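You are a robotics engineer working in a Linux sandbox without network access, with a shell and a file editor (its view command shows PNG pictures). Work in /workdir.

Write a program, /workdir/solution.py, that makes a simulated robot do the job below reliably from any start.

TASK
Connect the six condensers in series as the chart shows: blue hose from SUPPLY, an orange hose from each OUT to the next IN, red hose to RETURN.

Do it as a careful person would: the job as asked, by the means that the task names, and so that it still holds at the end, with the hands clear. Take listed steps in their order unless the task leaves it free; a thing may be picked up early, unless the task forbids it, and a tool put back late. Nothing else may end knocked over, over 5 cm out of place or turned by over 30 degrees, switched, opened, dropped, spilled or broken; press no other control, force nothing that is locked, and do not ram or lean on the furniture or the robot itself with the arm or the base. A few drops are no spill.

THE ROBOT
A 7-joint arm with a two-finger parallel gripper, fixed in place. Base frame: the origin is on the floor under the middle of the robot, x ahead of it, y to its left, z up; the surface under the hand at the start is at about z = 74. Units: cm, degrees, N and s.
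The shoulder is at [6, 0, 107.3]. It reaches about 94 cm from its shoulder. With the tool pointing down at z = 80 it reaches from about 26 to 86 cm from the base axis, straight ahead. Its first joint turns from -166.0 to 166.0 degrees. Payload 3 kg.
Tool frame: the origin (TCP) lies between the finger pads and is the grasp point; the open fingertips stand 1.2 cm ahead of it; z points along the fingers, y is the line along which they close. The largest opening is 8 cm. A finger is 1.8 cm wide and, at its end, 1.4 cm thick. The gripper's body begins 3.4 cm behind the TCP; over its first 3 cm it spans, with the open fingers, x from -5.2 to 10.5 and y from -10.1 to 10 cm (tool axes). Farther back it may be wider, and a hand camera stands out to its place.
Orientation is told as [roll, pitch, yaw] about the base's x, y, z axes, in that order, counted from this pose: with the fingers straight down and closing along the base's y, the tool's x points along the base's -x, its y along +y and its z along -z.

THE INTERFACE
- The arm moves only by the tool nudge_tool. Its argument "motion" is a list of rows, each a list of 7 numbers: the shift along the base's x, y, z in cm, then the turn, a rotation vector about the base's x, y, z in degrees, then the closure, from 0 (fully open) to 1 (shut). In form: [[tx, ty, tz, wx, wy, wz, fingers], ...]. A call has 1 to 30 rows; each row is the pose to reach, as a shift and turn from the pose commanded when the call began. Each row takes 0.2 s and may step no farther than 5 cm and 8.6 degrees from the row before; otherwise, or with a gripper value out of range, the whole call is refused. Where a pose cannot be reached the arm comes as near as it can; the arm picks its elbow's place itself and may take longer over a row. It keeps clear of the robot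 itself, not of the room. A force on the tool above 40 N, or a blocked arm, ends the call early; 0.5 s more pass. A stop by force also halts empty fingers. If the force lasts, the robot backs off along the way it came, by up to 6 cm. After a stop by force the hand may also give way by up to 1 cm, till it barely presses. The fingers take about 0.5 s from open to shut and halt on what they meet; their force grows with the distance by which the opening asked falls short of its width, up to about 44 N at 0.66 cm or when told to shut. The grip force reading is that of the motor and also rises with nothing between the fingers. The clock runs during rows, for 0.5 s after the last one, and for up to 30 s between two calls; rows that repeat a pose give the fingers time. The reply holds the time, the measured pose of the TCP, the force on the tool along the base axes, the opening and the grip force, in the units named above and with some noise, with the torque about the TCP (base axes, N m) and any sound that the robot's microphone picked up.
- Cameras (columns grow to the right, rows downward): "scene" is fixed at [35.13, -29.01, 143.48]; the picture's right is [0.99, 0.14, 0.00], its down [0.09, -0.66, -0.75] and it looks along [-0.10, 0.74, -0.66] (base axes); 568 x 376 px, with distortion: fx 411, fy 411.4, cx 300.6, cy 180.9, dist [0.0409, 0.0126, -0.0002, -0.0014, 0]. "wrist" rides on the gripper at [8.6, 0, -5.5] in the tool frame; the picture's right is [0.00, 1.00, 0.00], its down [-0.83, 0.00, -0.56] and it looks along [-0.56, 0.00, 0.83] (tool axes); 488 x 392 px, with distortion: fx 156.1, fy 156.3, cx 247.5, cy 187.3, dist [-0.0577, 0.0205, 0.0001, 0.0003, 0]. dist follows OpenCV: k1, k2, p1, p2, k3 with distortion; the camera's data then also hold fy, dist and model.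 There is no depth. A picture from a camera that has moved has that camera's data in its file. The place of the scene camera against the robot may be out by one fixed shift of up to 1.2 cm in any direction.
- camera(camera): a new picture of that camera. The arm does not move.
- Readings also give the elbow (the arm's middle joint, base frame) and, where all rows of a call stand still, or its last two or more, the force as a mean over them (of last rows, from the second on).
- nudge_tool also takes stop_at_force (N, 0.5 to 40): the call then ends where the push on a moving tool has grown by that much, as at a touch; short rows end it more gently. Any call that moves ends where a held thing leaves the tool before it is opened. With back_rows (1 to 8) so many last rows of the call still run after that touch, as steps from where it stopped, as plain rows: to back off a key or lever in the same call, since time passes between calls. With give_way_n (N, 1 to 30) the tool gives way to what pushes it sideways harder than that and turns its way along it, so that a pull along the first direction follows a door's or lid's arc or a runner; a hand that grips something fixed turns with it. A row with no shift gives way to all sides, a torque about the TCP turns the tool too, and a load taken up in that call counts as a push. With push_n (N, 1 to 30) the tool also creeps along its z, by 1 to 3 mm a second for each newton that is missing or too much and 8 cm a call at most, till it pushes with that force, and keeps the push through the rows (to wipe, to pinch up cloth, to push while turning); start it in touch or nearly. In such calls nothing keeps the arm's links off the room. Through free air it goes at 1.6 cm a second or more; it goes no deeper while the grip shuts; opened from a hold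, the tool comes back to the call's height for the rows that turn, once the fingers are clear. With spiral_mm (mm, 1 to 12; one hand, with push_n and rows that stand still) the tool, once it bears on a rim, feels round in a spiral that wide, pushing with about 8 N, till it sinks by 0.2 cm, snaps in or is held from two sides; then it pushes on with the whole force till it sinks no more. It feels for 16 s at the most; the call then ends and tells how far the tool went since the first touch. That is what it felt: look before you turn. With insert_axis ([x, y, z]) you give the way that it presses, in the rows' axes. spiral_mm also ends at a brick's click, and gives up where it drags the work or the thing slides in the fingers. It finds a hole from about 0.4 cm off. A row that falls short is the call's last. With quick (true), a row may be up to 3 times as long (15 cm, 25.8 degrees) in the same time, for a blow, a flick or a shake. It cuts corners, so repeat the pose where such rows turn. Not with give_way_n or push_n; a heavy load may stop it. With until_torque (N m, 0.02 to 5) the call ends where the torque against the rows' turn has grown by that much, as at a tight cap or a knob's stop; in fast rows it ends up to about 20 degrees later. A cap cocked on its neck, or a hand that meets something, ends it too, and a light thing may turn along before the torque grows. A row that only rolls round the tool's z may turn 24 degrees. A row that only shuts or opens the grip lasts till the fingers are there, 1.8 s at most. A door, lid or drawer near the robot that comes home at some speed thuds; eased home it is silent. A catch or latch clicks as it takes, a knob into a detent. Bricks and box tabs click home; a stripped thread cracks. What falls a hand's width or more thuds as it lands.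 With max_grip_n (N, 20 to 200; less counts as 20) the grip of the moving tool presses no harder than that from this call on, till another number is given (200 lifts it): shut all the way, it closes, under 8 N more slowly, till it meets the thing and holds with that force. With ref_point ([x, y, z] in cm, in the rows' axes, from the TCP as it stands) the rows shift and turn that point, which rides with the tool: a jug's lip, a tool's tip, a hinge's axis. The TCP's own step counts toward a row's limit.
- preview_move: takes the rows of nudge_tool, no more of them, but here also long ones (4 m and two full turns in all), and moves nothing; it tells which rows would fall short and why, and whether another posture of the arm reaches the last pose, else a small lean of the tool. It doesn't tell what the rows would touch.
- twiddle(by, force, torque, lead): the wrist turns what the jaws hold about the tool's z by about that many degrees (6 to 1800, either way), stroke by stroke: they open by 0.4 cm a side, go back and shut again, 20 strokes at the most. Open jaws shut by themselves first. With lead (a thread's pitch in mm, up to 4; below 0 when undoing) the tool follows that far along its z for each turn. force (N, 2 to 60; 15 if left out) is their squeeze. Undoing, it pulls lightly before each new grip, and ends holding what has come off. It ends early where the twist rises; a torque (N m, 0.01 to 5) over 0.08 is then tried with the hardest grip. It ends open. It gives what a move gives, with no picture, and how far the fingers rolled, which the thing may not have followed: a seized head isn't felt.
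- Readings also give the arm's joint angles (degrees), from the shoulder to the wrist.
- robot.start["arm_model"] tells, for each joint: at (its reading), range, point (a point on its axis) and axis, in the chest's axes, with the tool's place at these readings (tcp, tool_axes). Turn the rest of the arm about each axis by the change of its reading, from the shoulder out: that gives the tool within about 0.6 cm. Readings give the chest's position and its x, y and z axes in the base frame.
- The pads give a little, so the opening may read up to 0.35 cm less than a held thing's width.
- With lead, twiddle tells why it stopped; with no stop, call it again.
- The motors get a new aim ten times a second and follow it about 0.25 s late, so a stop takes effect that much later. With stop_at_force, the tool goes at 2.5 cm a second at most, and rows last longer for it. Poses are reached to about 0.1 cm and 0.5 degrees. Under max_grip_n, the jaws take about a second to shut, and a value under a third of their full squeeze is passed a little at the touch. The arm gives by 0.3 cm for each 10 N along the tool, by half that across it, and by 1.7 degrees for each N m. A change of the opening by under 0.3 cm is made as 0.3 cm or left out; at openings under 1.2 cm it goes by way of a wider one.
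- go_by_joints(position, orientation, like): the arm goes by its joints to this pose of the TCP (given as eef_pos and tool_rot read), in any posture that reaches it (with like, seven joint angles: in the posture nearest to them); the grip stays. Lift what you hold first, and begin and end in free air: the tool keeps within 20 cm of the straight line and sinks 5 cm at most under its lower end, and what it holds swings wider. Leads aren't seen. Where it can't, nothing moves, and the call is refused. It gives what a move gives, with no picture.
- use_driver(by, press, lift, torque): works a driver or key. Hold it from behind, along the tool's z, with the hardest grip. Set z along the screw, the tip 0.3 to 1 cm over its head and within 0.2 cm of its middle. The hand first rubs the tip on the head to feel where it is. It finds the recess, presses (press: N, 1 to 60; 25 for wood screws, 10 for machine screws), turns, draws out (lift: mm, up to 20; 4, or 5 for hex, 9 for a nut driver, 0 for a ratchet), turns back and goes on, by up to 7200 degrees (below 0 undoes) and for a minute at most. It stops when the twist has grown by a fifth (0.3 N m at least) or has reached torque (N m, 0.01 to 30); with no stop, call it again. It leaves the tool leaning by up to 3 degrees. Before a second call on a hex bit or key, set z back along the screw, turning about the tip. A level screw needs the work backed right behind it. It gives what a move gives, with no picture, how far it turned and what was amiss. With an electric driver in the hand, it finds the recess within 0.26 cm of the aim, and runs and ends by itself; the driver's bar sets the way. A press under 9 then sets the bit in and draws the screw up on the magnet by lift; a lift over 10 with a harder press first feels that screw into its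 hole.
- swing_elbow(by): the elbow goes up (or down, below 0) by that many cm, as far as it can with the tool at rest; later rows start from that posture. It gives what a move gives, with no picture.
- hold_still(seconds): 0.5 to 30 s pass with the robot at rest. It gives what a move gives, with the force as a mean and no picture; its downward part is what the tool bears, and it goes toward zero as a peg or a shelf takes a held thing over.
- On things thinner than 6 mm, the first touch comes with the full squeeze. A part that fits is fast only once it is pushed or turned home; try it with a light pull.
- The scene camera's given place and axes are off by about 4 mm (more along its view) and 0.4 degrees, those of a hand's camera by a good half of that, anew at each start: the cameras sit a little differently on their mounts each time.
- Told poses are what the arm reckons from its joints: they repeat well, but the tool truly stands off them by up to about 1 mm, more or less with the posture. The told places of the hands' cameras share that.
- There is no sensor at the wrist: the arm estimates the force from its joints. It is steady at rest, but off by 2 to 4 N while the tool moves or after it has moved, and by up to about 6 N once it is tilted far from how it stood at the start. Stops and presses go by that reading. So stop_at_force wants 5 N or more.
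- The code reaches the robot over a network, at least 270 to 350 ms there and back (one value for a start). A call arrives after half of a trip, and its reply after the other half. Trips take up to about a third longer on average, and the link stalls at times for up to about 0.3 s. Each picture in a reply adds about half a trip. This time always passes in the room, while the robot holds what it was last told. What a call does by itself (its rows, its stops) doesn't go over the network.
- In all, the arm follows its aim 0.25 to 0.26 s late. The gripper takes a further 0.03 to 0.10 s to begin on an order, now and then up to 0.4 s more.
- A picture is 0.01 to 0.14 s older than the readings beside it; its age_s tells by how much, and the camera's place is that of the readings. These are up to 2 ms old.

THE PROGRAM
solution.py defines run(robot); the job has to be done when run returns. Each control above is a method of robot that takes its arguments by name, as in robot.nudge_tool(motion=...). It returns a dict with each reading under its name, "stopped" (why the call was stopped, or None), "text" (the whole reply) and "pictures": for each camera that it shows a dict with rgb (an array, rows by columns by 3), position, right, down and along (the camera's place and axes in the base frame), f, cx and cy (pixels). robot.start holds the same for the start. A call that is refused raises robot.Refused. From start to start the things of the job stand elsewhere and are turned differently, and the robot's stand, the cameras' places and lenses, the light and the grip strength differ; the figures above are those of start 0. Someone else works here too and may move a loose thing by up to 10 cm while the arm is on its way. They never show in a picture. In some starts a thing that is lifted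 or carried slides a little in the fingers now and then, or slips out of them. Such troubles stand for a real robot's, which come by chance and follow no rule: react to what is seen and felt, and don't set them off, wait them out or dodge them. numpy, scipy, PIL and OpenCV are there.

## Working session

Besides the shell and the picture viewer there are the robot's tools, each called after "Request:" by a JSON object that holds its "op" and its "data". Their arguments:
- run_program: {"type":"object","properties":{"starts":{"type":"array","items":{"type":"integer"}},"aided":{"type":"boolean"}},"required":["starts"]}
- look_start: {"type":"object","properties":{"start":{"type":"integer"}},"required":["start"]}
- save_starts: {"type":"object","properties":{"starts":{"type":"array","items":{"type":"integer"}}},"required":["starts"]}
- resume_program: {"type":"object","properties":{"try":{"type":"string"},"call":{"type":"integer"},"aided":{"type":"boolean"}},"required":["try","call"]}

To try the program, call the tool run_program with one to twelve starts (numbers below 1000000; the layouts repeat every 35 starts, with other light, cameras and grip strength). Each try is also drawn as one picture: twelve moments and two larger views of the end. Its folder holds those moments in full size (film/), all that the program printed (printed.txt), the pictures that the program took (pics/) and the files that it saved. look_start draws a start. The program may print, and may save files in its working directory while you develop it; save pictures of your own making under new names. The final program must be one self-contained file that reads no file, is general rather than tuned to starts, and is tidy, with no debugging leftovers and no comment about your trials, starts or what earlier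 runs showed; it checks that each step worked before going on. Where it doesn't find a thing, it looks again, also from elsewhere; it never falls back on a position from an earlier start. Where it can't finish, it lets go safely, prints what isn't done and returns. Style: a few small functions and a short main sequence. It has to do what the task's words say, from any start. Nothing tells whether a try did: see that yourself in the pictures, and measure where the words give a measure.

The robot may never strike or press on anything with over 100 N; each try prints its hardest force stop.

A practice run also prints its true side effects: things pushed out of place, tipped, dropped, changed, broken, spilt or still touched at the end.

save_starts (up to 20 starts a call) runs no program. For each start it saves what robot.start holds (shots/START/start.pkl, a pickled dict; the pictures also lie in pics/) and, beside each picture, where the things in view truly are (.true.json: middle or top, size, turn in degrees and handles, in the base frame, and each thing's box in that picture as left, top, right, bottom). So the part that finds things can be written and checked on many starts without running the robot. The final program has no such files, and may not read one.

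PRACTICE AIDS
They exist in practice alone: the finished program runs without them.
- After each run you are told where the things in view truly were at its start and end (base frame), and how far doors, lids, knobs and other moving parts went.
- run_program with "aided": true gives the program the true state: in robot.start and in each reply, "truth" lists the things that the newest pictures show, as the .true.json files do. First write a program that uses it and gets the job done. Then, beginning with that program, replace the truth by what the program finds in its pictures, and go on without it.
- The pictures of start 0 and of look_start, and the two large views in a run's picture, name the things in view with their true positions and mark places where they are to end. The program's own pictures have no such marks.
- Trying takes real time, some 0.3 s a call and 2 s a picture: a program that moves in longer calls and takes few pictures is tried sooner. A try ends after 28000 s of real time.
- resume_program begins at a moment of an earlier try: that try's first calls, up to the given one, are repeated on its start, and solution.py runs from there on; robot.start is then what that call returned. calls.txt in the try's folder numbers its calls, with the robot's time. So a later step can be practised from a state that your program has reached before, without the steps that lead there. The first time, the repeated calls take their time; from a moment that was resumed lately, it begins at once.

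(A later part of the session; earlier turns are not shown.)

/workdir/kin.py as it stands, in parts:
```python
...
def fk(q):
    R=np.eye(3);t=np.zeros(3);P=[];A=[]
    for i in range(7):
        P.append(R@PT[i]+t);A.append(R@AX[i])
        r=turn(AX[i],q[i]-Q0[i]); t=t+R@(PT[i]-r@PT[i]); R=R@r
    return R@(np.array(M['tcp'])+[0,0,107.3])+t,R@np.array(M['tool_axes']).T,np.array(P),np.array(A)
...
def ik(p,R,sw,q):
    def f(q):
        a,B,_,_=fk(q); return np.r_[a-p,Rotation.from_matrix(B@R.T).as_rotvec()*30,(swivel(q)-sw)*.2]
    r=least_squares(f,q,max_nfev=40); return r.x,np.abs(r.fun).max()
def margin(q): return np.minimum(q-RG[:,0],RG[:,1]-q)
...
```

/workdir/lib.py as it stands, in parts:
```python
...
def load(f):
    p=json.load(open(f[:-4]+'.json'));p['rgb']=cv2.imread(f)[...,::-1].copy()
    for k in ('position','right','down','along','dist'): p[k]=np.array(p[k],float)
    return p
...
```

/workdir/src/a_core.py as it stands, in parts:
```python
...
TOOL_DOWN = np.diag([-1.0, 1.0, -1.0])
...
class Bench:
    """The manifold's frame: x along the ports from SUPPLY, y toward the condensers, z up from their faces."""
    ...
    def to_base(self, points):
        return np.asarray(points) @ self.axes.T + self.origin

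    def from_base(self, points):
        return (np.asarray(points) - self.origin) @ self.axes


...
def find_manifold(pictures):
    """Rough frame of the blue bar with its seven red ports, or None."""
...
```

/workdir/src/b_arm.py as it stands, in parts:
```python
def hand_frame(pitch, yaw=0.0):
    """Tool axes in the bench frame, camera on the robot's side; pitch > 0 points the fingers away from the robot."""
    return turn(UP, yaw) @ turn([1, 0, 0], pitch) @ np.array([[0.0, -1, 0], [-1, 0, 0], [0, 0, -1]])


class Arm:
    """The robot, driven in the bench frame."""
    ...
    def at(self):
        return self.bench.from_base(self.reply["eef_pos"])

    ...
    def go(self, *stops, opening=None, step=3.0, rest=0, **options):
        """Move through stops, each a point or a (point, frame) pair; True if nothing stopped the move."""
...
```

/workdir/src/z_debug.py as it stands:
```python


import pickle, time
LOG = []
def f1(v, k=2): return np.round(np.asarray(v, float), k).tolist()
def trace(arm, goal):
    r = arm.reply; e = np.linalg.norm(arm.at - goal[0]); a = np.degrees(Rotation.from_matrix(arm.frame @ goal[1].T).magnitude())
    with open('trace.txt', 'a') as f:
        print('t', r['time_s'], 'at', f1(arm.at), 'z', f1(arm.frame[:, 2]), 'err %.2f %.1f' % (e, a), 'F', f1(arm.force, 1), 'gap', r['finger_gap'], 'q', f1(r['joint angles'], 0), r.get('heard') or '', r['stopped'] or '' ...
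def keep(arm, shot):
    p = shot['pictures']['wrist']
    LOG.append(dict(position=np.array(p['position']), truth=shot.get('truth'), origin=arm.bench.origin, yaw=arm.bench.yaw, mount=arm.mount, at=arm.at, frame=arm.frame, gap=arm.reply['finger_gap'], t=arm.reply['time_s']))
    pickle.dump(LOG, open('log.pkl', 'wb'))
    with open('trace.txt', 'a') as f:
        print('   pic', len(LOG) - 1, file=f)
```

View /workdir/v/c.png

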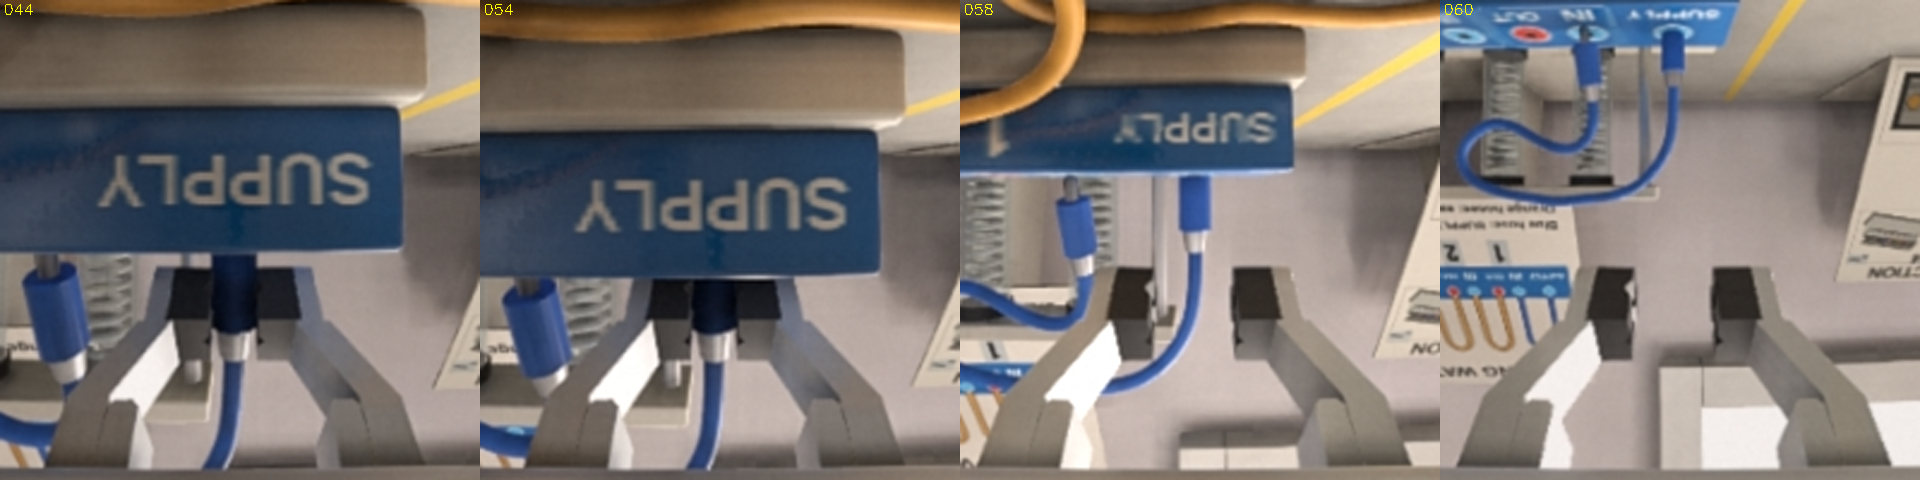

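```bash
cd /workdir; cat > m4.py <<'E'
exec(open('off.py').read())
B={}
for s in range(24):
    st=pickle.load(open(f'shots/{s}/start.pkl','rb'))
    b=find_manifold(st['pictures'].values()); B[s]=(b.origin,b.yaw)
pickle.dump(B,open('benches.pkl','wb'))
E
ls *.pkl 2>/dev/null || python3 m4.py >/dev/null; python3 - <<'E'
exec(open('/workdir/kin.py').read().split("if __name__")[0])
B=pickle.load(open('benches.pkl','rb'))
print(RG.tolist())
for s,(o,y) in B.items():
    b=Bench(o,y); sh=b.from_base([6,0,107.3])
    u=np.clip(sh[0],0,47.6); row=f'{s} shoulder u {sh[0]:.0f} n {sh[1]:.0f} |'
    p=b.to_base([u,0,1]); h=np.degrees(np.arctan2(p[1],p[0]-6))
    for beta,yaw in ((52,0),(45,0),(40,0),(45,25)):
        q,e=ik(b.to_base([u,-1,1.2]),b.axes@hand_frame(beta,yaw),0,np.array([h,20,0,130,0,-20,0.]))
        row+=f' {beta}/{yaw}: j6 {q[5]:.0f} j4 {q[3]:.0f}'
    print(row)
E
```

```text
[[-164.0, 164.0], [-99.0, 99.0], [-164.0, 164.0], [6.0, 174.0], [-164.0, 164.0], [-33.0, 179.0], [-209.0, 119.0]]
0 shoulder u 37 n -54 | 52/0: j6 -59 j4 144 45/0: j6 -48 j4 145 40/0: j6 -40 j4 146 45/25: j6 -44 j4 140
1 shoulder u 29 n -59 | 52/0: j6 -51 j4 135 45/0: j6 -41 j4 136 40/0: j6 -33 j4 136 45/25: j6 -38 j4 129
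2 shoulder u 48 n -61 | 52/0: j6 -49 j4 132 45/0: j6 -39 j4 133 40/0: j6 -31 j4 133 45/25: j6 -37 j4 126
3 shoulder u 32 n -65 | 52/0: j6 -44 j4 125 45/0: j6 -34 j4 126 40/0: j6 -27 j4 126 45/25: j6 -33 j4 116
4 shoulder u 23 n -68 | 52/0: j6 -41 j4 120 45/0: j6 -31 j4 120 40/0: j6 -23 j4 120 45/25: j6 -30 j4 108
5 shoulder u 46 n -62 | 52/0: j6 -48 j4 130 45/0: j6 -38 j4 131 40/0: j6 -30 j4 131 45/25: j6 -36 j4 123
6 shoulder u 43 n -70 | 52/0: j6 -37 j4 114 45/0: j6 -27 j4 115 40/0: j6 -20 j4 114 45/25: j6 -28 j4 99
7 shoulder u 32 n -55 | 52/0: j6 -57 j4 142 45/0: j6 -47 j4 144 40/0: j6 -39 j4 144 45/25: j6 -43 j4 138
8 shoulder u 37 n -72 | 52/0: j6 -34 j4 109 45/0: j6 -24 j4 110 40/0: j6 -17 j4 109 45/25: j6 -26 j4 89
9 shoulder u 33 n -70 | 52/0: j6 -37 j4 114 45/0: j6 -27 j4 114 40/0: j6 -20 j4 114 45/25: j6 -28 j4 98
10 shoulder u 41 n -67 | 52/0: j6 -41 j4 120 45/0: j6 -31 j4 121 40/0: j6 -24 j4 121 45/25: j6 -31 j4 109
11 shoulder u 32 n -70 | 52/0: j6 -38 j4 116 45/0: j6 -28 j4 116 40/0: j6 -21 j4 116 45/25: j6 -29 j4 102
12 shoulder u 10 n -65 | 52/0: j6 -44 j4 125 45/0: j6 -34 j4 126 40/0: j6 -27 j4 126 45/25: j6 -33 j4 116
13 shoulder u 35 n -65 | 52/0: j6 -44 j4 125 45/0: j6 -34 j4 125 40/0: j6 -26 j4 125 45/25: j6 -33 j4 115
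14 shoulder u 47 n -63 | 52/0: j6 -47 j4 129 45/0: j6 -37 j4 130 40/0: j6 -29 j4 130 45/25: j6 -35 j4 121
15 shoulder u 41 n -63 | 52/0: j6 -46 j4 128 45/0: j6 -36 j4 129 40/0: j6 -29 j4 129 45/25: j6 -35 j4 120
16 shoulder u 36 n -63 | 52/0: j6 -46 j4 128 45/0: j6 -36 j4 129 40/0: j6 -29 j4 129 45/25: j6 -34 j4 120
17 shoulder u 37 n -59 | 52/0: j6 -53 j4 136 45/0: j6 -42 j4 137 40/0: j6 -34 j4 138 45/25: j6 -39 j4 131
18 shoulder u 23 n -66 | 52/0: j6 -43 j4 124 45/0: j6 -33 j4 124 40/0: j6 -26 j4 124 45/25: j6 -32 j4 114
19 shoulder u 48 n -64 | 52/0: j6 -45 j4 126 45/0: j6 -35 j4 127 40/0: j6 -27 j4 127 45/25: j6 -34 j4 118
20 shoulder u 17 n -60 | 52/0: j6 -50 j4 134 45/0: j6 -40 j4 134 40/0: j6 -32 j4 134 45/25: j6 -38 j4 127
21 shoulder u 39 n -64 | 52/0: j6 -45 j4 126 45/0: j6 -35 j4 127 40/0: j6 -27 j4 127 45/25: j6 -33 j4 117
22 shoulder u 45 n -63 | 52/0: j6 -46 j4 128 45/0: j6 -36 j4 129 40/0: j6 -29 j4 129 45/25: j6 -35 j4 120
23 shoulder u 46 n -65 | 52/0: j6 -44 j4 125 45/0: j6 -34 j4 125 40/0: j6 -27 j4 125 45/25: j6 -33 j4 116
```

```bash
cd /workdir; python3 - <<'E'
exec(open('/workdir/kin.py').read().split("if __name__")[0])
B=pickle.load(open('benches.pkl','rb'))
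for s,u in ((0,37),(0,0),(19,0),(12,47)):
  b=Bench(*B[s]); p=b.to_base([u,0,1]); h=np.degrees(np.arctan2(p[1],p[0]-6))
  print('start',s,'u',u,'h %.0f'%h)
  for sw in (-75,-60,-45,0,45,60,75):
    sg=np.sign(sw); q=np.array([h+50*sg,45,-60*sg,120,45*sg,60,h-b.yaw-90-30.*sg]); row=f' sw {sw:3d}'
    for pos,pitch in (([u,-15,-3.3],-42),([u,-12,10],0),([u,-8,11],18),([u,-4,11],35),([u,-1,9],48),([u,-1,1.2],48)):
        q,e=ik(b.to_base(pos),b.axes@hand_frame(pitch),sw,q)
        if pitch in(-42,0) or pos[2]<5: row+=f' {q.round().astype(int).tolist()} m{margin(q).min():.0f}'+(' X' if e>.05 else '')
    print(row,'ez %.0f'%fk(q)[2][3][2])
E
```

```text
start 0 u 37 h 47
 sw -75 [-24, 82, 71, 119, -62, 99, 45] m17 [-47, 75, 92, 146, -80, 78, 51] m24 [-40, 80, 66, 139, -155, 48, 83] m9 ez 109
 sw -60 [-18, 69, 64, 121, -53, 89, 40] m30 [-48, 60, 90, 146, -72, 65, 48] m28 [-33, 66, 64, 138, -155, 42, 98] m9 ez 117
 sw -45 [-10, 57, 55, 122, -43, 79, 33] m42 [-48, 45, 89, 148, -62, 53, 43] m26 [-24, 53, 59, 136, -157, 36, 114] m5 ez 123
 sw   0 [47, 33, 0, 125, 0, 64, 0] m49 [47, -2, 0, 153, 0, 29, 1] m21 [47, 40, 0, 145, 1, -53, 0] m-20 ez 126
 sw  45 [104, 57, -55, 122, 43, 79, -32] m42 [142, 45, -89, 148, 62, 53, -42] m22 [118, 53, -59, 136, 158, 35, -114] m6 ez 123
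 sw  60 [112, 69, -64, 120, 54, 89, -39] m30 [142, 60, -90, 146, 72, 65, -47] m22 [127, 66, -64, 138, 155, 41, -97] m9 ez 117
 sw  75 [117, 82, -71, 119, 63, 100, -44] m17 [141, 75, -92, 146, 80, 78, -50] m23 [134, 80, -66, 139, 155, 47, -82] m9 ez 109
start 0 u 0 h 81
 sw -75 [27, 87, 70, 95, -48, 85, 65] m12 [15, 75, 86, 119, -79, 80, 86] m24 [20, 82, 72, 119, -142, 78, 106] m13 ez 109
 sw -60 [32, 75, 61, 96, -35, 78, 59] m24 [17, 62, 80, 119, -69, 68, 83] m36 [25, 69, 65, 118, -134, 69, 114] m5 ez 115
 sw -45 [40, 65, 50, 98, -21, 72, 50] m34 [21, 48, 72, 121, -57, 57, 78] m41 [33, 57, 56, 116, -127, 60, 121] m-2 ez 121
 sw   0 [83, 47, 0, 97, 24, 73, 21] m52 [88, 18, 0, 125, 0, 37, 42] m49 [84, 37, 0, 112, -110, 28, 139] m-20 ez 127
 sw  45 [123, 64, -51, 94, 62, 95, 2] m35 [156, 48, -72, 121, 57, 57, 5] m8 [139, 67, -46, 106, 100, -5, -24] m25 ez 114
 sw  60 [130, 74, -62, 93, 73, 105, -1] m25 [160, 62, -80, 119, 69, 68, 0] m4 [148, 77, -56, 109, 101, 6, -15] m16 ez 110
 sw  75 [135, 85, -73, 92, 83, 115, -3] m14 [161, 75, -86, 119, 79, 80, -2] m3 [155, 88, -64, 110, 105, 17, -9] m9 ez 105
start 19 u 0 h 83
 sw -75 [67, 96, 75, 27, -48, 105, 49] m3 X [41, 78, 81, 81, -77, 83, 74] m21 [43, 88, 71, 82, -136, 68, 95] m11 ez 106
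 sw -60 [69, 92, 60, 27, -34, 103, 47] m7 X [44, 68, 69, 82, -64, 74, 72] m31 [48, 78, 60, 80, -126, 61, 101] m18 ez 110
 sw -45 [72, 89, 46, 27, -20, 101, 44] m10 X [49, 58, 56, 83, -51, 66, 68] m41 [54, 70, 48, 79, -116, 53, 105] m14 ez 113
 sw   0 [80, 85, 12, 27, 13, 101, 37] m14 X [89, 41, 0, 86, 0, 53, 43] m58 [85, 57, 0, 78, -82, 28, 110] m9 ez 117
 sw  45 [91, 86, -27, 27, 51, 106, 31] m13 X [129, 58, -56, 83, 51, 66, 18] m35 [121, 71, -46, 85, 2, 7, 64] m28 ez 112
 sw  60 [94, 88, -41, 27, 64, 108, 29] m11 X [105, 88, -93, 27, 90, 102, 32] m11 X [105, 109, -115, 27, 87, 56, 47] m-10 X ez 100
 sw  75 [99, 96, -80, 27, 103, 116, 29] m3 X [105, 88, -93, 27, 90, 102, 32] m11 X [104, 111, -115, 27, 85, 50, 52] m-12 X ez 99
start 12 u 47 h 14
 sw -75 [-21, 89, 73, 61, -84, 117, -5] m10 [-51, 77, 83, 99, -78, 81, 3] m22 [-47, 91, 66, 92, -98, 18, 7] m8 ez 103
 sw -60 [-18, 82, 60, 62, -72, 110, -6] m17 [-49, 64, 74, 100, -66, 71, 0] m35 [-41, 81, 56, 92, -87, 8, 8] m18 ez 108
 sw -45 [-13, 75, 46, 63, -59, 104, -9] m24 [-44, 53, 63, 101, -53, 62, -5] m46 [-34, 72, 45, 94, -68, -2, 0] m27 ez 112
 sw   0 [13, 63, 0, 66, -20, 89, -23] m36 [8, 30, 0, 105, 0, 45, -35] m69 [13, 49, 0, 92, 101, 22, -124] m50 ez 122
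 sw  45 [41, 75, -46, 66, 22, 89, -43] m24 [60, 53, -63, 101, 53, 62, -66] m46 [52, 64, -51, 96, 124, 51, -109] m35 ez 116
 sw  60 [47, 82, -59, 65, 35, 93, -49] m17 [65, 64, -74, 100, 66, 71, -70] m35 [60, 74, -62, 98, 132, 59, -103] m25 ez 112
 sw  75 [50, 91, -72, 64, 48, 98, -53] m8 [68, 77, -83, 99, 78, 81, -73] m22 [65, 85, -71, 99, 140, 67, -96] m14 ez 107
```

```bash
cd /workdir; cat > e6.py <<'E'


def run(robot):
    arm=Arm(robot,find_manifold(robot.start['pictures'].values()))
    arm.go(np.r_[arm.at[:2],max(arm.at[2],22)])
    first=True
    for u in (0,12,24,36,47.6):
        p=arm.bench.to_base([u,-12,16.]); h=np.degrees(np.arctan2(p[1],p[0]-6))
        arm.go((np.array([u,-12,16.]),hand_frame(0)))
        if first or u==36:
            rot=Rotation.from_matrix(arm.bench.axes@hand_frame(0)@TOOL_DOWN).as_euler('xyz',degrees=True)
            try:
                arm.reply=robot.go_by_joints(position=p.tolist(),orientation=rot.tolist(),like=[min(h+70,155),62,-78,120,68,68,h-arm.bench.yaw-90-40])
            except robot.Refused as e: print('refused',e)
            trace(arm,(np.array([u,-12,16.]),hand_frame(0)))
        arm.go((np.array([u+5,-17,8.]),hand_frame(-42)),opening=1.3)
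        arm.go((np.array([u+5,-17,4.]),hand_frame(-42)))
        arm.go((np.array([u,-12,16.]),hand_frame(0)))
        arm.go((np.array([u,-1,14.]),hand_frame(48)))
        arm.go(np.array([u,-1,9.]))
        r=robot.preview_move(motion=[[0,0,-4,0,0,0,.8],[0,0,-8,0,0,0,.8]])
        if first: print(r)
        open('trace.txt','a').write(r['text'][:300]+'\n')
        first=False
        arm.go(np.array([u,-6,14.]))
    r=robot.preview_move(motion=[[0,0,-4,0,0,0,.8],[30,30,-8,0,0,0,.8],[90,90,-8,0,0,0,.8]]); print(r)
E
cat src/a_core.py src/b_arm.py src/z_debug.py e6.py > solution.py
```

```text
(no output)
```

Request:
{"op": "run_program", "data": {"starts": [0,2]}}

```text
start 0: the program ran to its end; ended at 80 s after 44 calls; force stops 0; side effects: none; picture: runs/012_start0/film.png
truly, at the start (base frame, cm): blue hose middle [23.0, 48.5, 74.4]; hose coupling middle [15.0, 46.8, 74.6], turned -29.0 degrees; hose coupling middle [18.8, 44.6, 74.6], turned -29.0 degrees; orange hose middle [10.7, 61.5, 74.4]; hose coupling middle [2.4, 63.6, 74.6], turned -52.0 degrees; hose coupling middle [5.2, 60.1, 74.6], turned -51.0 degrees; orange hose middle [15.9, 55.0, 75.7]; hose coupling middle [9.1, 53.0, 74.7], turned -38.0 degrees; hose coupling middle [12.4, 50.3, 74.7], turned -42.0 degrees; orange hose middle [34.9, 26.7, 74.4]; hose coupling middle [30.3, 19.1, 74.6], turned -18.0 degrees; hose coupling middle [32.2, 18.0, 74.6], turned -29.0 degrees; orange hose middle [29.6, 45.9, 78.6]; hose coupling middle [24.3, 41.1, 74.7], turned -33.0 degrees; hose coupling middle [28.1, 38.8, 74.6], turned -33.0 degrees; orange hose middle [48.7, 16.4, 74.4]
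truly, at the end (base frame, cm): blue hose middle [23.0, 48.5, 74.4]; hose coupling middle [15.0, 46.8, 74.6], turned -29.0 degrees; hose coupling middle [18.8, 44.6, 74.6], turned -29.0 degrees; orange hose middle [10.7, 61.5, 74.4]; hose coupling middle [2.4, 63.6, 74.6], turned -52.0 degrees; hose coupling middle [5.2, 60.1, 74.6], turned -51.0 degrees; orange hose middle [15.9, 55.0, 75.7]; hose coupling middle [9.1, 53.0, 74.7], turned -38.0 degrees; hose coupling middle [12.4, 50.3, 74.7], turned -42.0 degrees; orange hose middle [29.6, 45.9, 78.6]; orange hose middle [48.7, 16.4, 74.4]; red hose middle [19.1, 30.0, 74.3]; condenser bank middle [35.9, 51.1, 81.1], turned -44.0 degrees; hose chart middle [55.8, 60.8, 93.8], turned -47.0 degrees; spent amber cartridge middle [72.1, 7.1, 78.2], turned -45.0 degrees
manifold score 0.7656614
refused it found no way there; nothing moved
{'stopped': None, 'text': "would fall short: row 1, 2 (row 1: the arm would meet the robot's body; short by 3.9 cm and 0.0 degrees; another posture of the arm reaches the last pose)", 'would fall short': "row 1, 2 (row 1: the arm would meet the robot's body; short by 3.9 cm and 0.0 degrees; another posture of the arm reaches the last pose)", 'pictures': {}}
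refused it found no way there; nothing moved
{'stopped': None, 'text': 'would fall short: row 3 (row 3: joint 2 at its end (1 is at the shoulder); short by 84.6 cm and 0.0 degrees; no clear posture reaches the last pose from here)', 'would fall short': 'row 3 (row 3: joint 2 at its end (1 is at the shoulder); short by 84.6 cm and 0.0 degrees; no clear posture reaches the last pose from here)', 'pictures': {}}

start 2: the program ran to its end; ended at 81 s after 44 calls; force stops 0; side effects: none; picture: runs/012_start2/film.png
truly, at the start (base frame, cm): blue hose middle [63.6, 31.2, 77.5]; hose coupling middle [57.0, 35.6, 74.7], turned -104.0 degrees; hose coupling middle [55.8, 31.5, 74.7], turned -106.0 degrees; orange hose middle [55.9, 49.8, 74.4]; hose coupling middle [47.2, 52.9, 74.6], turned -96.0 degrees; hose coupling middle [46.7, 48.6, 74.6], turned -96.0 degrees; orange hose middle [52.0, 35.9, 74.4]; hose coupling middle [44.0, 33.9, 74.6], turned -81.0 degrees; hose coupling middle [44.8, 29.6, 74.6], turned -80.0 degrees; orange hose middle [58.8, 7.5, 74.4]; hose coupling middle [49.9, 9.4, 74.6], turned -73.0 degrees; hose coupling middle [51.1, 5.2, 74.6], turned -73.0 degrees; orange hose middle [63.9, 26.9, 78.1]; hose coupling middle [56.5, 26.2, 74.6], turned -72.0 degrees; hose coupling middle [57.9, 22.0, 74.6], turned -72.0 degrees; orange hose middle [53.8, 0.1, 74.4]
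truly, at the end (base frame, cm): blue hose middle [63.6, 31.2, 77.5]; hose coupling middle [44.0, 33.9, 74.6], turned -81.0 degrees; hose coupling middle [44.8, 29.6, 74.6], turned -80.0 degrees; orange hose middle [58.8, 7.5, 74.4]; hose coupling middle [49.9, 9.4, 74.6], turned -73.0 degrees; hose coupling middle [51.1, 5.2, 74.6], turned -73.0 degrees; orange hose middle [63.9, 26.9, 78.1]; orange hose middle [53.8, 0.1, 74.4]; hose coupling middle [44.6, 0.7, 74.6], turned -80.0 degrees; hose coupling middle [45.4, -3.6, 74.6], turned -80.0 degrees; red hose middle [53.2, 19.0, 74.4]; hose coupling middle [44.9, 23.1, 74.6], turned -101.0 degrees; hose coupling middle [44.1, 18.7, 74.6], turned -101.0 degrees; condenser bank middle [72.6, 22.1, 81.1], turned -92.0 degrees; spent amber cartridge middle [66.0, -31.0, 78.2], turned -90.0 degrees; hose chart middle [92.3, 20.6, 93.8], turned -90.0 degrees
manifold score 0.68490934
{'stopped': None, 'text': 'every row is in reach', 'every row is in reach': '', 'pictures': {}}
{'stopped': None, 'text': 'would fall short: row 3 (row 3: the arm is stretched; short by 83.3 cm and 0.0 degrees; no clear posture reaches the last pose from here)', 'would fall short': 'row 3 (row 3: the arm is stretched; short by 83.3 cm and 0.0 degrees; no clear posture reaches the last pose from here)', 'pictures': {}}
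```

```bash
cd /workdir; for s in 0 2; do sed -e 's/ F \[[^]]*\]//; s/gap [0-9.]* //; s/ z \[[^]]*\]//; s/\.0,/,/g' runs/012_start$s/trace.txt | cut -c1-150; echo; done
```

```text
t 10.2 at [-1.48, -15.47, 27.63] err 0.00 0.0 q [90, 0, 2, 119, 0, 60, 92.0]  
t 12.6 at [0.02, -11.97, 16.0] err 0.04 0.1 q [85, 11, 3, 124, -1, 45, 42.0]  
t 12.6 at [0.02, -11.97, 16.0] err 0.04 0.1 q [85, 11, 3, 124, -1, 45, 42.0]  
t 15.1 at [4.99, -17.02, 7.99] err 0.03 0.3 q [75, 28, 5, 112, 20, 78, 22.0]  
t 16.4 at [4.98, -17.03, 3.97] err 0.04 0.2 q [75, 32, 5, 111, 20, 74, 22.0]  
t 18.6 at [0, -12.01, 15.99] err 0.01 0.4 q [86, 11, 3, 124, -0, 45, 42.0]  
t 21.1 at [-0.03, -0.9, 14.05] err 0.11 0.3 q [122, 28, -43, 119, -81, 12, 119.0]  
t 22.1 at [0.01, -1, 12.51] err 3.51 0.1 q [132, 36, -55, 119, -73, 4, 118.0]  
would fall short: row 1, 2 (row 1: the arm would meet the robot's body; short by 3.9 cm and 0.0 degrees; another posture of the arm reaches the last p
t 23.5 at [-0.02, -1.05, 12.5] err 5.17 0.1 q [132, 36, -55, 120, -73, 4, 118.0]  
t 25.8 at [12.05, -12.01, 16.04] err 0.07 0.2 q [95, 0, -17, 138, 0, 41, 31.0]  
t 28.1 at [17.02, -17.03, 7.96] err 0.05 0.1 q [87, 22, -19, 123, 21, 78, 9.0]  
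t 29.3 at [17.04, -17.02, 3.99] err 0.04 0.2 q [86, 27, -17, 123, 23, 74, 7.0]  
t 31.6 at [11.89, -11.99, 16.06] err 0.12 0.2 q [95, 0, -18, 138, 0, 41, 31.0]  
t 35.8 at [12.03, -1.01, 14.01] err 0.03 0.2 q [5, 32, 70, 133, -116, 43, 116.0]  
t 37.0 at [11.96, -0.91, 8.91] err 0.13 0.1 q [10, 41, 65, 132, -125, 49, 119.0]  
every row is in reach
t 38.8 at [12.01, -6.03, 14.02] err 0.04 0.1 q [-4, 33, 81, 141, -117, 48, 118.0]  
t 41.1 at [23.99, -12.05, 16.07] err 0.09 0.3 q [-34, 48, 99, 143, -56, 62, 57.0]  
t 43.1 at [28.98, -16.98, 7.97] err 0.04 0.3 q [-17, 55, 75, 128, -36, 88, 44.0]  
t 44.3 at [29.05, -17.04, 3.97] err 0.07 0.3 q [-14, 57, 69, 127, -38, 84, 43.0]  
t 46.6 at [23.96, -12.01, 16.0] err 0.04 0.1 q [-34, 46, 99, 143, -55, 61, 57.0]  
t 48.8 at [24.1, -0.96, 14.01] err 0.11 0.1 q [-23, 40, 81, 141, -128, 40, 108.0]  
t 50.2 at [23.93, -0.98, 9.02] err 0.08 0.1 q [-20, 56, 76, 141, -137, 51, 104.0]  
every row is in reach
t 52.1 at [24.08, -6.05, 13.98] err 0.10 0.0 q [-32, 51, 89, 151, -130, 51, 104.0]  
t 54.3 at [35.87, -11.94, 15.98] err 0.15 0.3 q [-52, 54, 101, 146, -60, 66, 44.0]  
t 54.3 at [35.87, -11.94, 15.98] err 0.15 0.3 q [-52, 54, 101, 146, -60, 66, 44.0]  
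t 56.9 at [41.17, -17.03, 8.01] err 0.17 0.3 q [-31, 55, 76, 128, -42, 94, 33.0]  
t 58.1 at [40.87, -17, 3.94] err 0.14 0.2 q [-28, 57, 70, 128, -45, 90, 34.0]  
t 60.4 at [36.05, -12.09, 16.09] err 0.14 0.5 q [-53, 54, 101, 146, -60, 66, 44.0]  
t 62.6 at [35.91, -0.9, 13.95] err 0.14 0.2 q [-44, 57, 83, 144, -133, 39, 89.0]  
t 63.8 at [36, -1.03, 8.99] err 0.04 0.1 q [-39, 61, 75, 142, -142, 41, 92.0]  
every row is in reach
t 65.6 at [36.03, -5.96, 14.01] err 0.05 0.1 q [-53, 55, 87, 152, -135, 39, 91.0]  
t 67.9 at [47.6, -11.99, 16.03] err 0.03 0.2 q [-67, 48, 100, 144, -56, 62, 26.0]  
t 70.0 at [52.67, -17.04, 7.96] err 0.09 0.5 q [-36, 46, 69, 124, -42, 93, 17.0]  
t 71.2 at [52.58, -16.94, 4.0] err 0.06 0.4 q [-33, 50, 64, 123, -47, 91, 19.0]  
t 73.6 at [47.6, -12.12, 16.04] err 0.12 0.5 q [-68, 46, 100, 145, -54, 60, 25.0]  
t 76.0 at [47.61, -0.89, 13.99] err 0.12 0.3 q [-54, 56, 78, 138, -131, 25, 76.0]  
t 77.2 at [47.55, -1, 8.99] err 0.05 0.1 q [-51, 63, 72, 137, -141, 28, 79.0]  
every row is in reach
t 79.0 at [47.58, -6.14, 14.02] err 0.14 0.2 q [-64, 54, 82, 147, -135, 24, 78.0]  

t 9.7 at [2.84, -33.86, 31.23] err 0.01 0.0 q [57, -5, 0, 120, 0, 65, 57.0]  
t 12.4 at [-0.01, -11.99, 16.03] err 0.04 0.4 q [46, 31, -4, 93, 2, 56, 42.0]  
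t 15.3 at [0.05, -12.02, 16.01] err 0.05 0.2 q [94, 60, -73, 90, 59, 76, 14.0]  
t 17.6 at [4.89, -17.01, 8.0] err 0.11 0.4 q [69, 63, -54, 75, 60, 109, 12.0]  
t 18.8 at [5.07, -17.02, 4.02] err 0.07 0.5 q [69, 66, -54, 74, 62, 107, 12.0]  
t 21.0 at [-0.02, -11.94, 16.07] err 0.10 0.4 q [94, 60, -73, 89, 59, 75, 14.0]  
t 23.3 at [-0.02, -1.1, 13.98] err 0.11 0.3 q [98, 82, -75, 94, 71, 27, 16.0]  
t 24.5 at [0.09, -0.96, 8.94] err 0.11 0.1 q [96, 85, -71, 92, 72, 23, 17.0]  
every row is in reach
t 26.3 at [0.02, -5.88, 13.94] err 0.13 0.1 q [105, 79, -74, 102, 70, 25, 17.0]  
t 28.7 at [11.94, -12.07, 16.07] err 0.12 0.4 q [99, 52, -77, 109, 56, 68, 2.0]  
t 30.8 at [16.99, -17.01, 8.03] err 0.03 0.2 q [72, 56, -59, 94, 52, 104, -1.0]  
t 32.1 at [16.94, -17.02, 3.91] err 0.11 0.2 q [71, 59, -56, 94, 54, 101, -2.0]  
t 34.3 at [12.09, -11.92, 16.08] err 0.14 0.2 q [99, 52, -77, 109, 56, 69, 2.0]  
t 36.7 at [11.96, -1.02, 13.94] err 0.07 0.1 q [97, 69, -68, 109, 85, 16, -11.0]  
t 37.9 at [12.08, -1.07, 8.99] err 0.11 0.1 q [93, 71, -62, 106, 90, 11, -14.0]  
every row is in reach
t 39.7 at [11.97, -5.99, 14.08] err 0.08 0.1 q [104, 65, -68, 117, 85, 12, -11.0]  
t 42.1 at [23.97, -12.02, 15.98] err 0.04 0.3 q [100, 46, -83, 123, 54, 63, -10.0]  
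t 44.3 at [29.01, -16.91, 7.95] err 0.10 0.2 q [70, 52, -62, 106, 44, 99, -13.0]  
t 45.6 at [28.96, -17.03, 3.97] err 0.06 0.3 q [67, 55, -58, 106, 46, 96, -13.0]  
t 48.0 at [23.99, -12, 16.06] err 0.06 0.3 q [100, 46, -83, 123, 53, 62, -9.0]  
t 50.3 at [24.01, -0.98, 13.93] err 0.07 0.2 q [91, 58, -65, 117, 111, 12, -50.0]  
t 51.5 at [24.02, -0.97, 9.05] err 0.06 0.2 q [89, 65, -63, 114, 122, 13, -54.0]  
every row is in reach
t 53.3 at [23.95, -6.07, 14.0] err 0.09 0.3 q [99, 55, -67, 124, 117, 10, -54.0]  
t 55.5 at [36.05, -11.98, 15.97] err 0.06 0.2 q [96, 37, -87, 132, 46, 56, -18.0]  
t 57.0 at [36, -12, 15.98] err 0.02 0.3 q [96, 53, -90, 130, 60, 67, -26.0]  
t 59.2 at [40.93, -17.03, 8.0] err 0.07 0.5 q [66, 56, -69, 112, 42, 99, -28.0]  
t 60.5 at [41.13, -16.98, 4.0] err 0.13 0.4 q [64, 60, -66, 111, 45, 96, -28.0]  
t 62.7 at [35.96, -12.08, 16.02] err 0.09 0.4 q [97, 51, -90, 131, 59, 66, -26.0]  
t 64.9 at [36.03, -0.92, 14.01] err 0.09 0.2 q [89, 63, -74, 126, 125, 27, -66.0]  
t 66.2 at [36.01, -1.01, 9.0] err 0.02 0.1 q [87, 68, -70, 124, 134, 28, -70.0]  
every row is in reach
t 67.9 at [35.92, -5.99, 13.98] err 0.08 0.0 q [98, 60, -77, 135, 129, 26, -70.0]  
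t 70.2 at [47.65, -12.03, 15.98] err 0.06 0.2 q [86, 46, -91, 134, 55, 62, -38.0]  
t 72.2 at [52.59, -16.97, 8.02] err 0.03 0.4 q [54, 55, -68, 113, 35, 93, -36.0]  
t 73.5 at [52.66, -16.97, 4.0] err 0.07 0.5 q [53, 58, -65, 113, 38, 90, -36.0]  
t 75.5 at [47.5, -12.03, 16.03] err 0.11 0.3 q [86, 44, -91, 134, 54, 61, -36.0]  
t 77.8 at [47.61, -0.92, 13.92] err 0.12 0.4 q [75, 48, -72, 128, 129, 28, -91.0]  
t 79.1 at [47.63, -1.07, 9.03] err 0.08 0.1 q [72, 55, -68, 128, 138, 32, -94.0]  
every row is in reach
t 80.9 at [47.61, -5.99, 14.01] err 0.02 0.1 q [84, 45, -78, 138, 133, 29, -96.0]  
```

View /workdir/runs/012_start0/film.png

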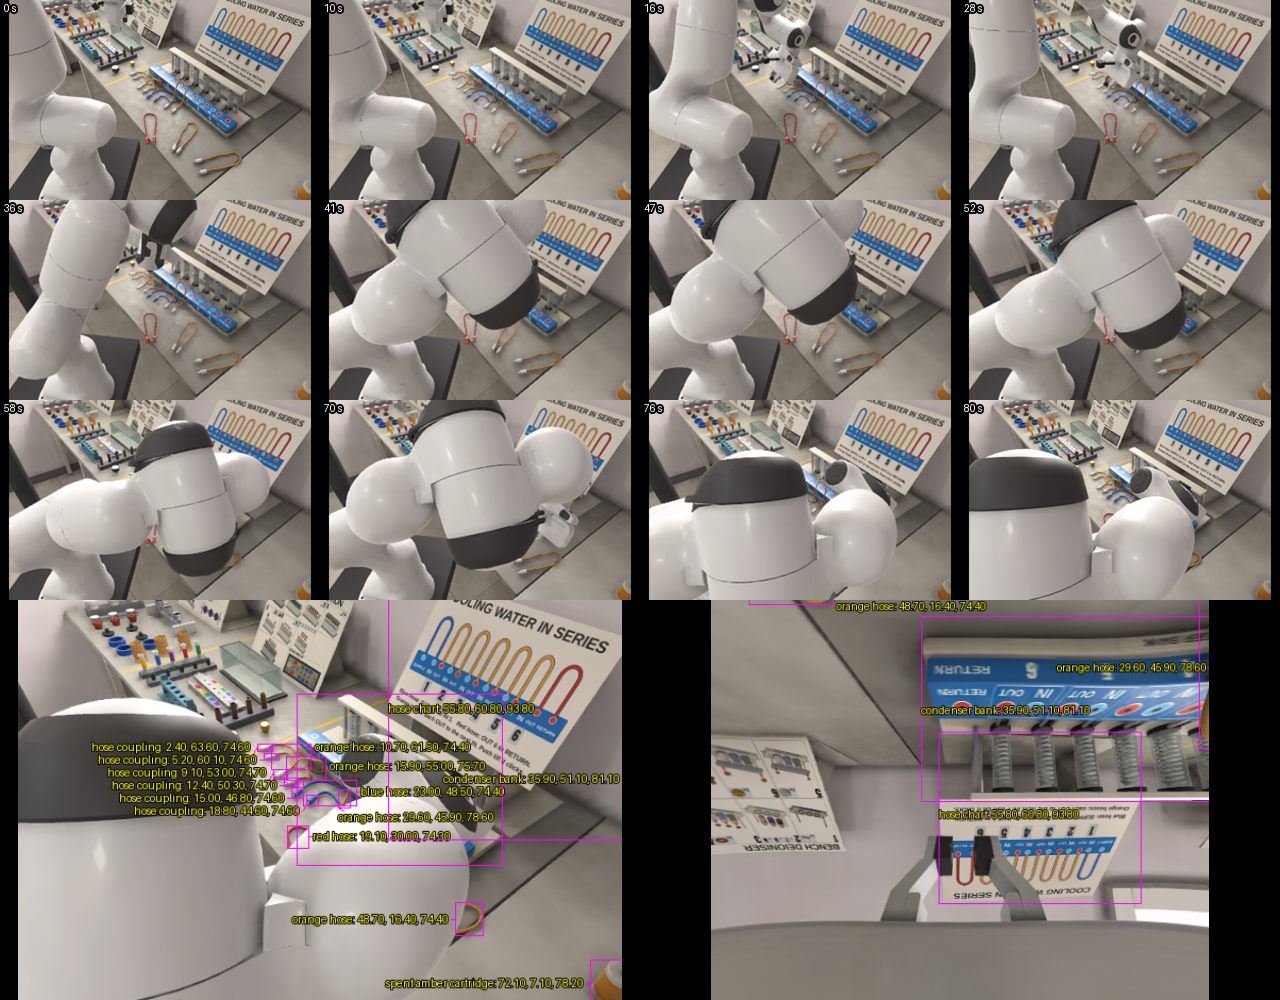

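```bash
cd /workdir; python3 - <<'E'
exec(open('/workdir/kin.py').read().split("if __name__")[0])
B=pickle.load(open('benches.pkl','rb'))
for s,(o,y) in B.items():
    b=Bench(o,y); row=f'{s} yaw {y:.0f}'
    for sw in (-70,65):
      sg=np.sign(sw); row+=' |'
      for u in (0,16,32,47.6):
        p=b.to_base([u,0,1]); h=np.degrees(np.arctan2(p[1],p[0]-6))
        q=np.array([h+60*sg,65,-75*sg,120,70*sg,70,h-b.yaw-90-45.*sg])
        for pos,pitch in (([u,-12,10],0),([u,-8,11],18),([u,-4,11],35),([u,-1,9],48),([u,-1,1.2],48)):
            q,e=ik(b.to_base(pos),b.axes@hand_frame(pitch),sw,q)
        m=margin(q); row+=f' {q[0]:4.0f} j{m.argmin()+1}:{m.min():2.0f}'+('X' if e>.05 else '')
    print(row)
E
```

```text
0 yaw -44 |   21 j7:10   -5 j7:15  -31 j5:10  -50 j5:12 |  151 j1:13  147 j1:17  135 j5: 9  115 j5:12
1 yaw -45 |    8 j7:17  -16 j5:15  -36 j5:14  -48 j2:18 |  139 j2:19  132 j5:17  117 j5:14   96 j5:19
2 yaw -92 |   -7 j2:16  -33 j7:17  -57 j5:17  -77 j5:15 |   89 j2:14   91 j2:17   85 j5:21   72 j5:15
3 yaw -44 |   18 j2:18   -5 j5:19  -24 j5:18  -37 j2:17 |  133 j2:16  128 j2:21  116 j5:18   97 j5:20
4 yaw -88 |  -38 j2:18  -59 j2:19  -74 j2:17  -81 j2:13 |   81 j2:18   73 j2:22   57 j5:21   37 j2:22
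5 yaw -88 |   -6 j2:16  -32 j7:19  -55 j5:17  -74 j5:16 |   91 j2:14   92 j2:18   85 j5:21   72 j5:16
6 yaw -46 |   37 j2:13   12 j2:17   -9 j2:18  -24 j2:17 |  120 j2:11  120 j2:15  114 j2:19  101 j2:22
7 yaw -92 |  -34 j7:12  -61 j5:15  -85 j5:10  -99 j5:16 |  100 j2:19   95 j5:16   80 j5:10   58 j5:15
8 yaw -92 |  -15 j2:14  -39 j2:16  -57 j2:17  -70 j2:15 |   72 j2:11   70 j2:16   61 j2:19   47 j2:21
9 yaw -44 |   23 j2:16    1 j2:18  -16 j2:17  -28 j2:15 |  124 j2:13  120 j2:18  109 j2:21   92 j2:22
10 yaw -45 |   32 j2:15    8 j2:18  -13 j2:19  -29 j2:18 |  127 j2:13  126 j2:17  118 j2:21  103 j5:20
11 yaw -44 |   22 j2:16    0 j2:18  -18 j2:18  -29 j2:15 |  125 j2:14  121 j2:18  110 j2:22   93 j2:22
12 yaw -46 |  -16 j5:18  -33 j2:19  -43 j2:15  -45 j2:11 |  121 j5:21  105 j5:18   84 j5:23   61 j2:21
13 yaw -44 |   23 j2:18   -0 j2:20  -21 j5:18  -34 j2:17 |  133 j2:15  129 j2:20  118 j5:19  101 j5:20
14 yaw -48 |   36 j2:16   10 j7:19  -13 j5:18  -32 j5:16 |  130 j2:14  131 j2:17  126 j2:22  113 j5:16
15 yaw -88 |  -15 j2:17  -39 j2:20  -62 j5:17  -78 j5:18 |   91 j2:15   89 j2:19   80 j5:18   64 j5:17
16 yaw -44 |   23 j2:18   -1 j5:20  -22 j5:16  -36 j2:18 |  136 j2:16  132 j2:20  121 j5:17  103 j5:18
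17 yaw -45 |   21 j7:15   -5 j5:18  -28 j5:13  -44 j5:16 |  142 j2:17  138 j2:22  127 j5:13  108 j5:15
18 yaw -44 |    5 j2:19  -16 j5:18  -32 j2:18  -39 j2:14 |  129 j2:19  120 j5:20  104 j5:19   83 j2:23
19 yaw -44 |   44 j2:14   18 j2:19   -5 j5:19  -24 j5:17 |  131 j2:13  134 j2:16  129 j2:21  117 j5:18
20 yaw -45 |   -9 j5:17  -30 j5:14  -45 j2:19  -51 j2:14 |  134 j5:22  121 j5:14  101 j5:18   77 j2:25
21 yaw -44 |   28 j2:17    3 j2:20  -18 j5:17  -33 j2:18 |  134 j2:15  131 j2:19  122 j5:19  106 j5:18
22 yaw -90 |   -8 j2:16  -34 j2:19  -57 j5:18  -75 j5:17 |   88 j2:14   89 j2:17   82 j5:21   69 j5:17
23 yaw -46 |   37 j2:15   12 j2:19  -11 j5:19  -29 j5:18 |  128 j2:13  129 j2:16  123 j2:21  110 j5:18
```

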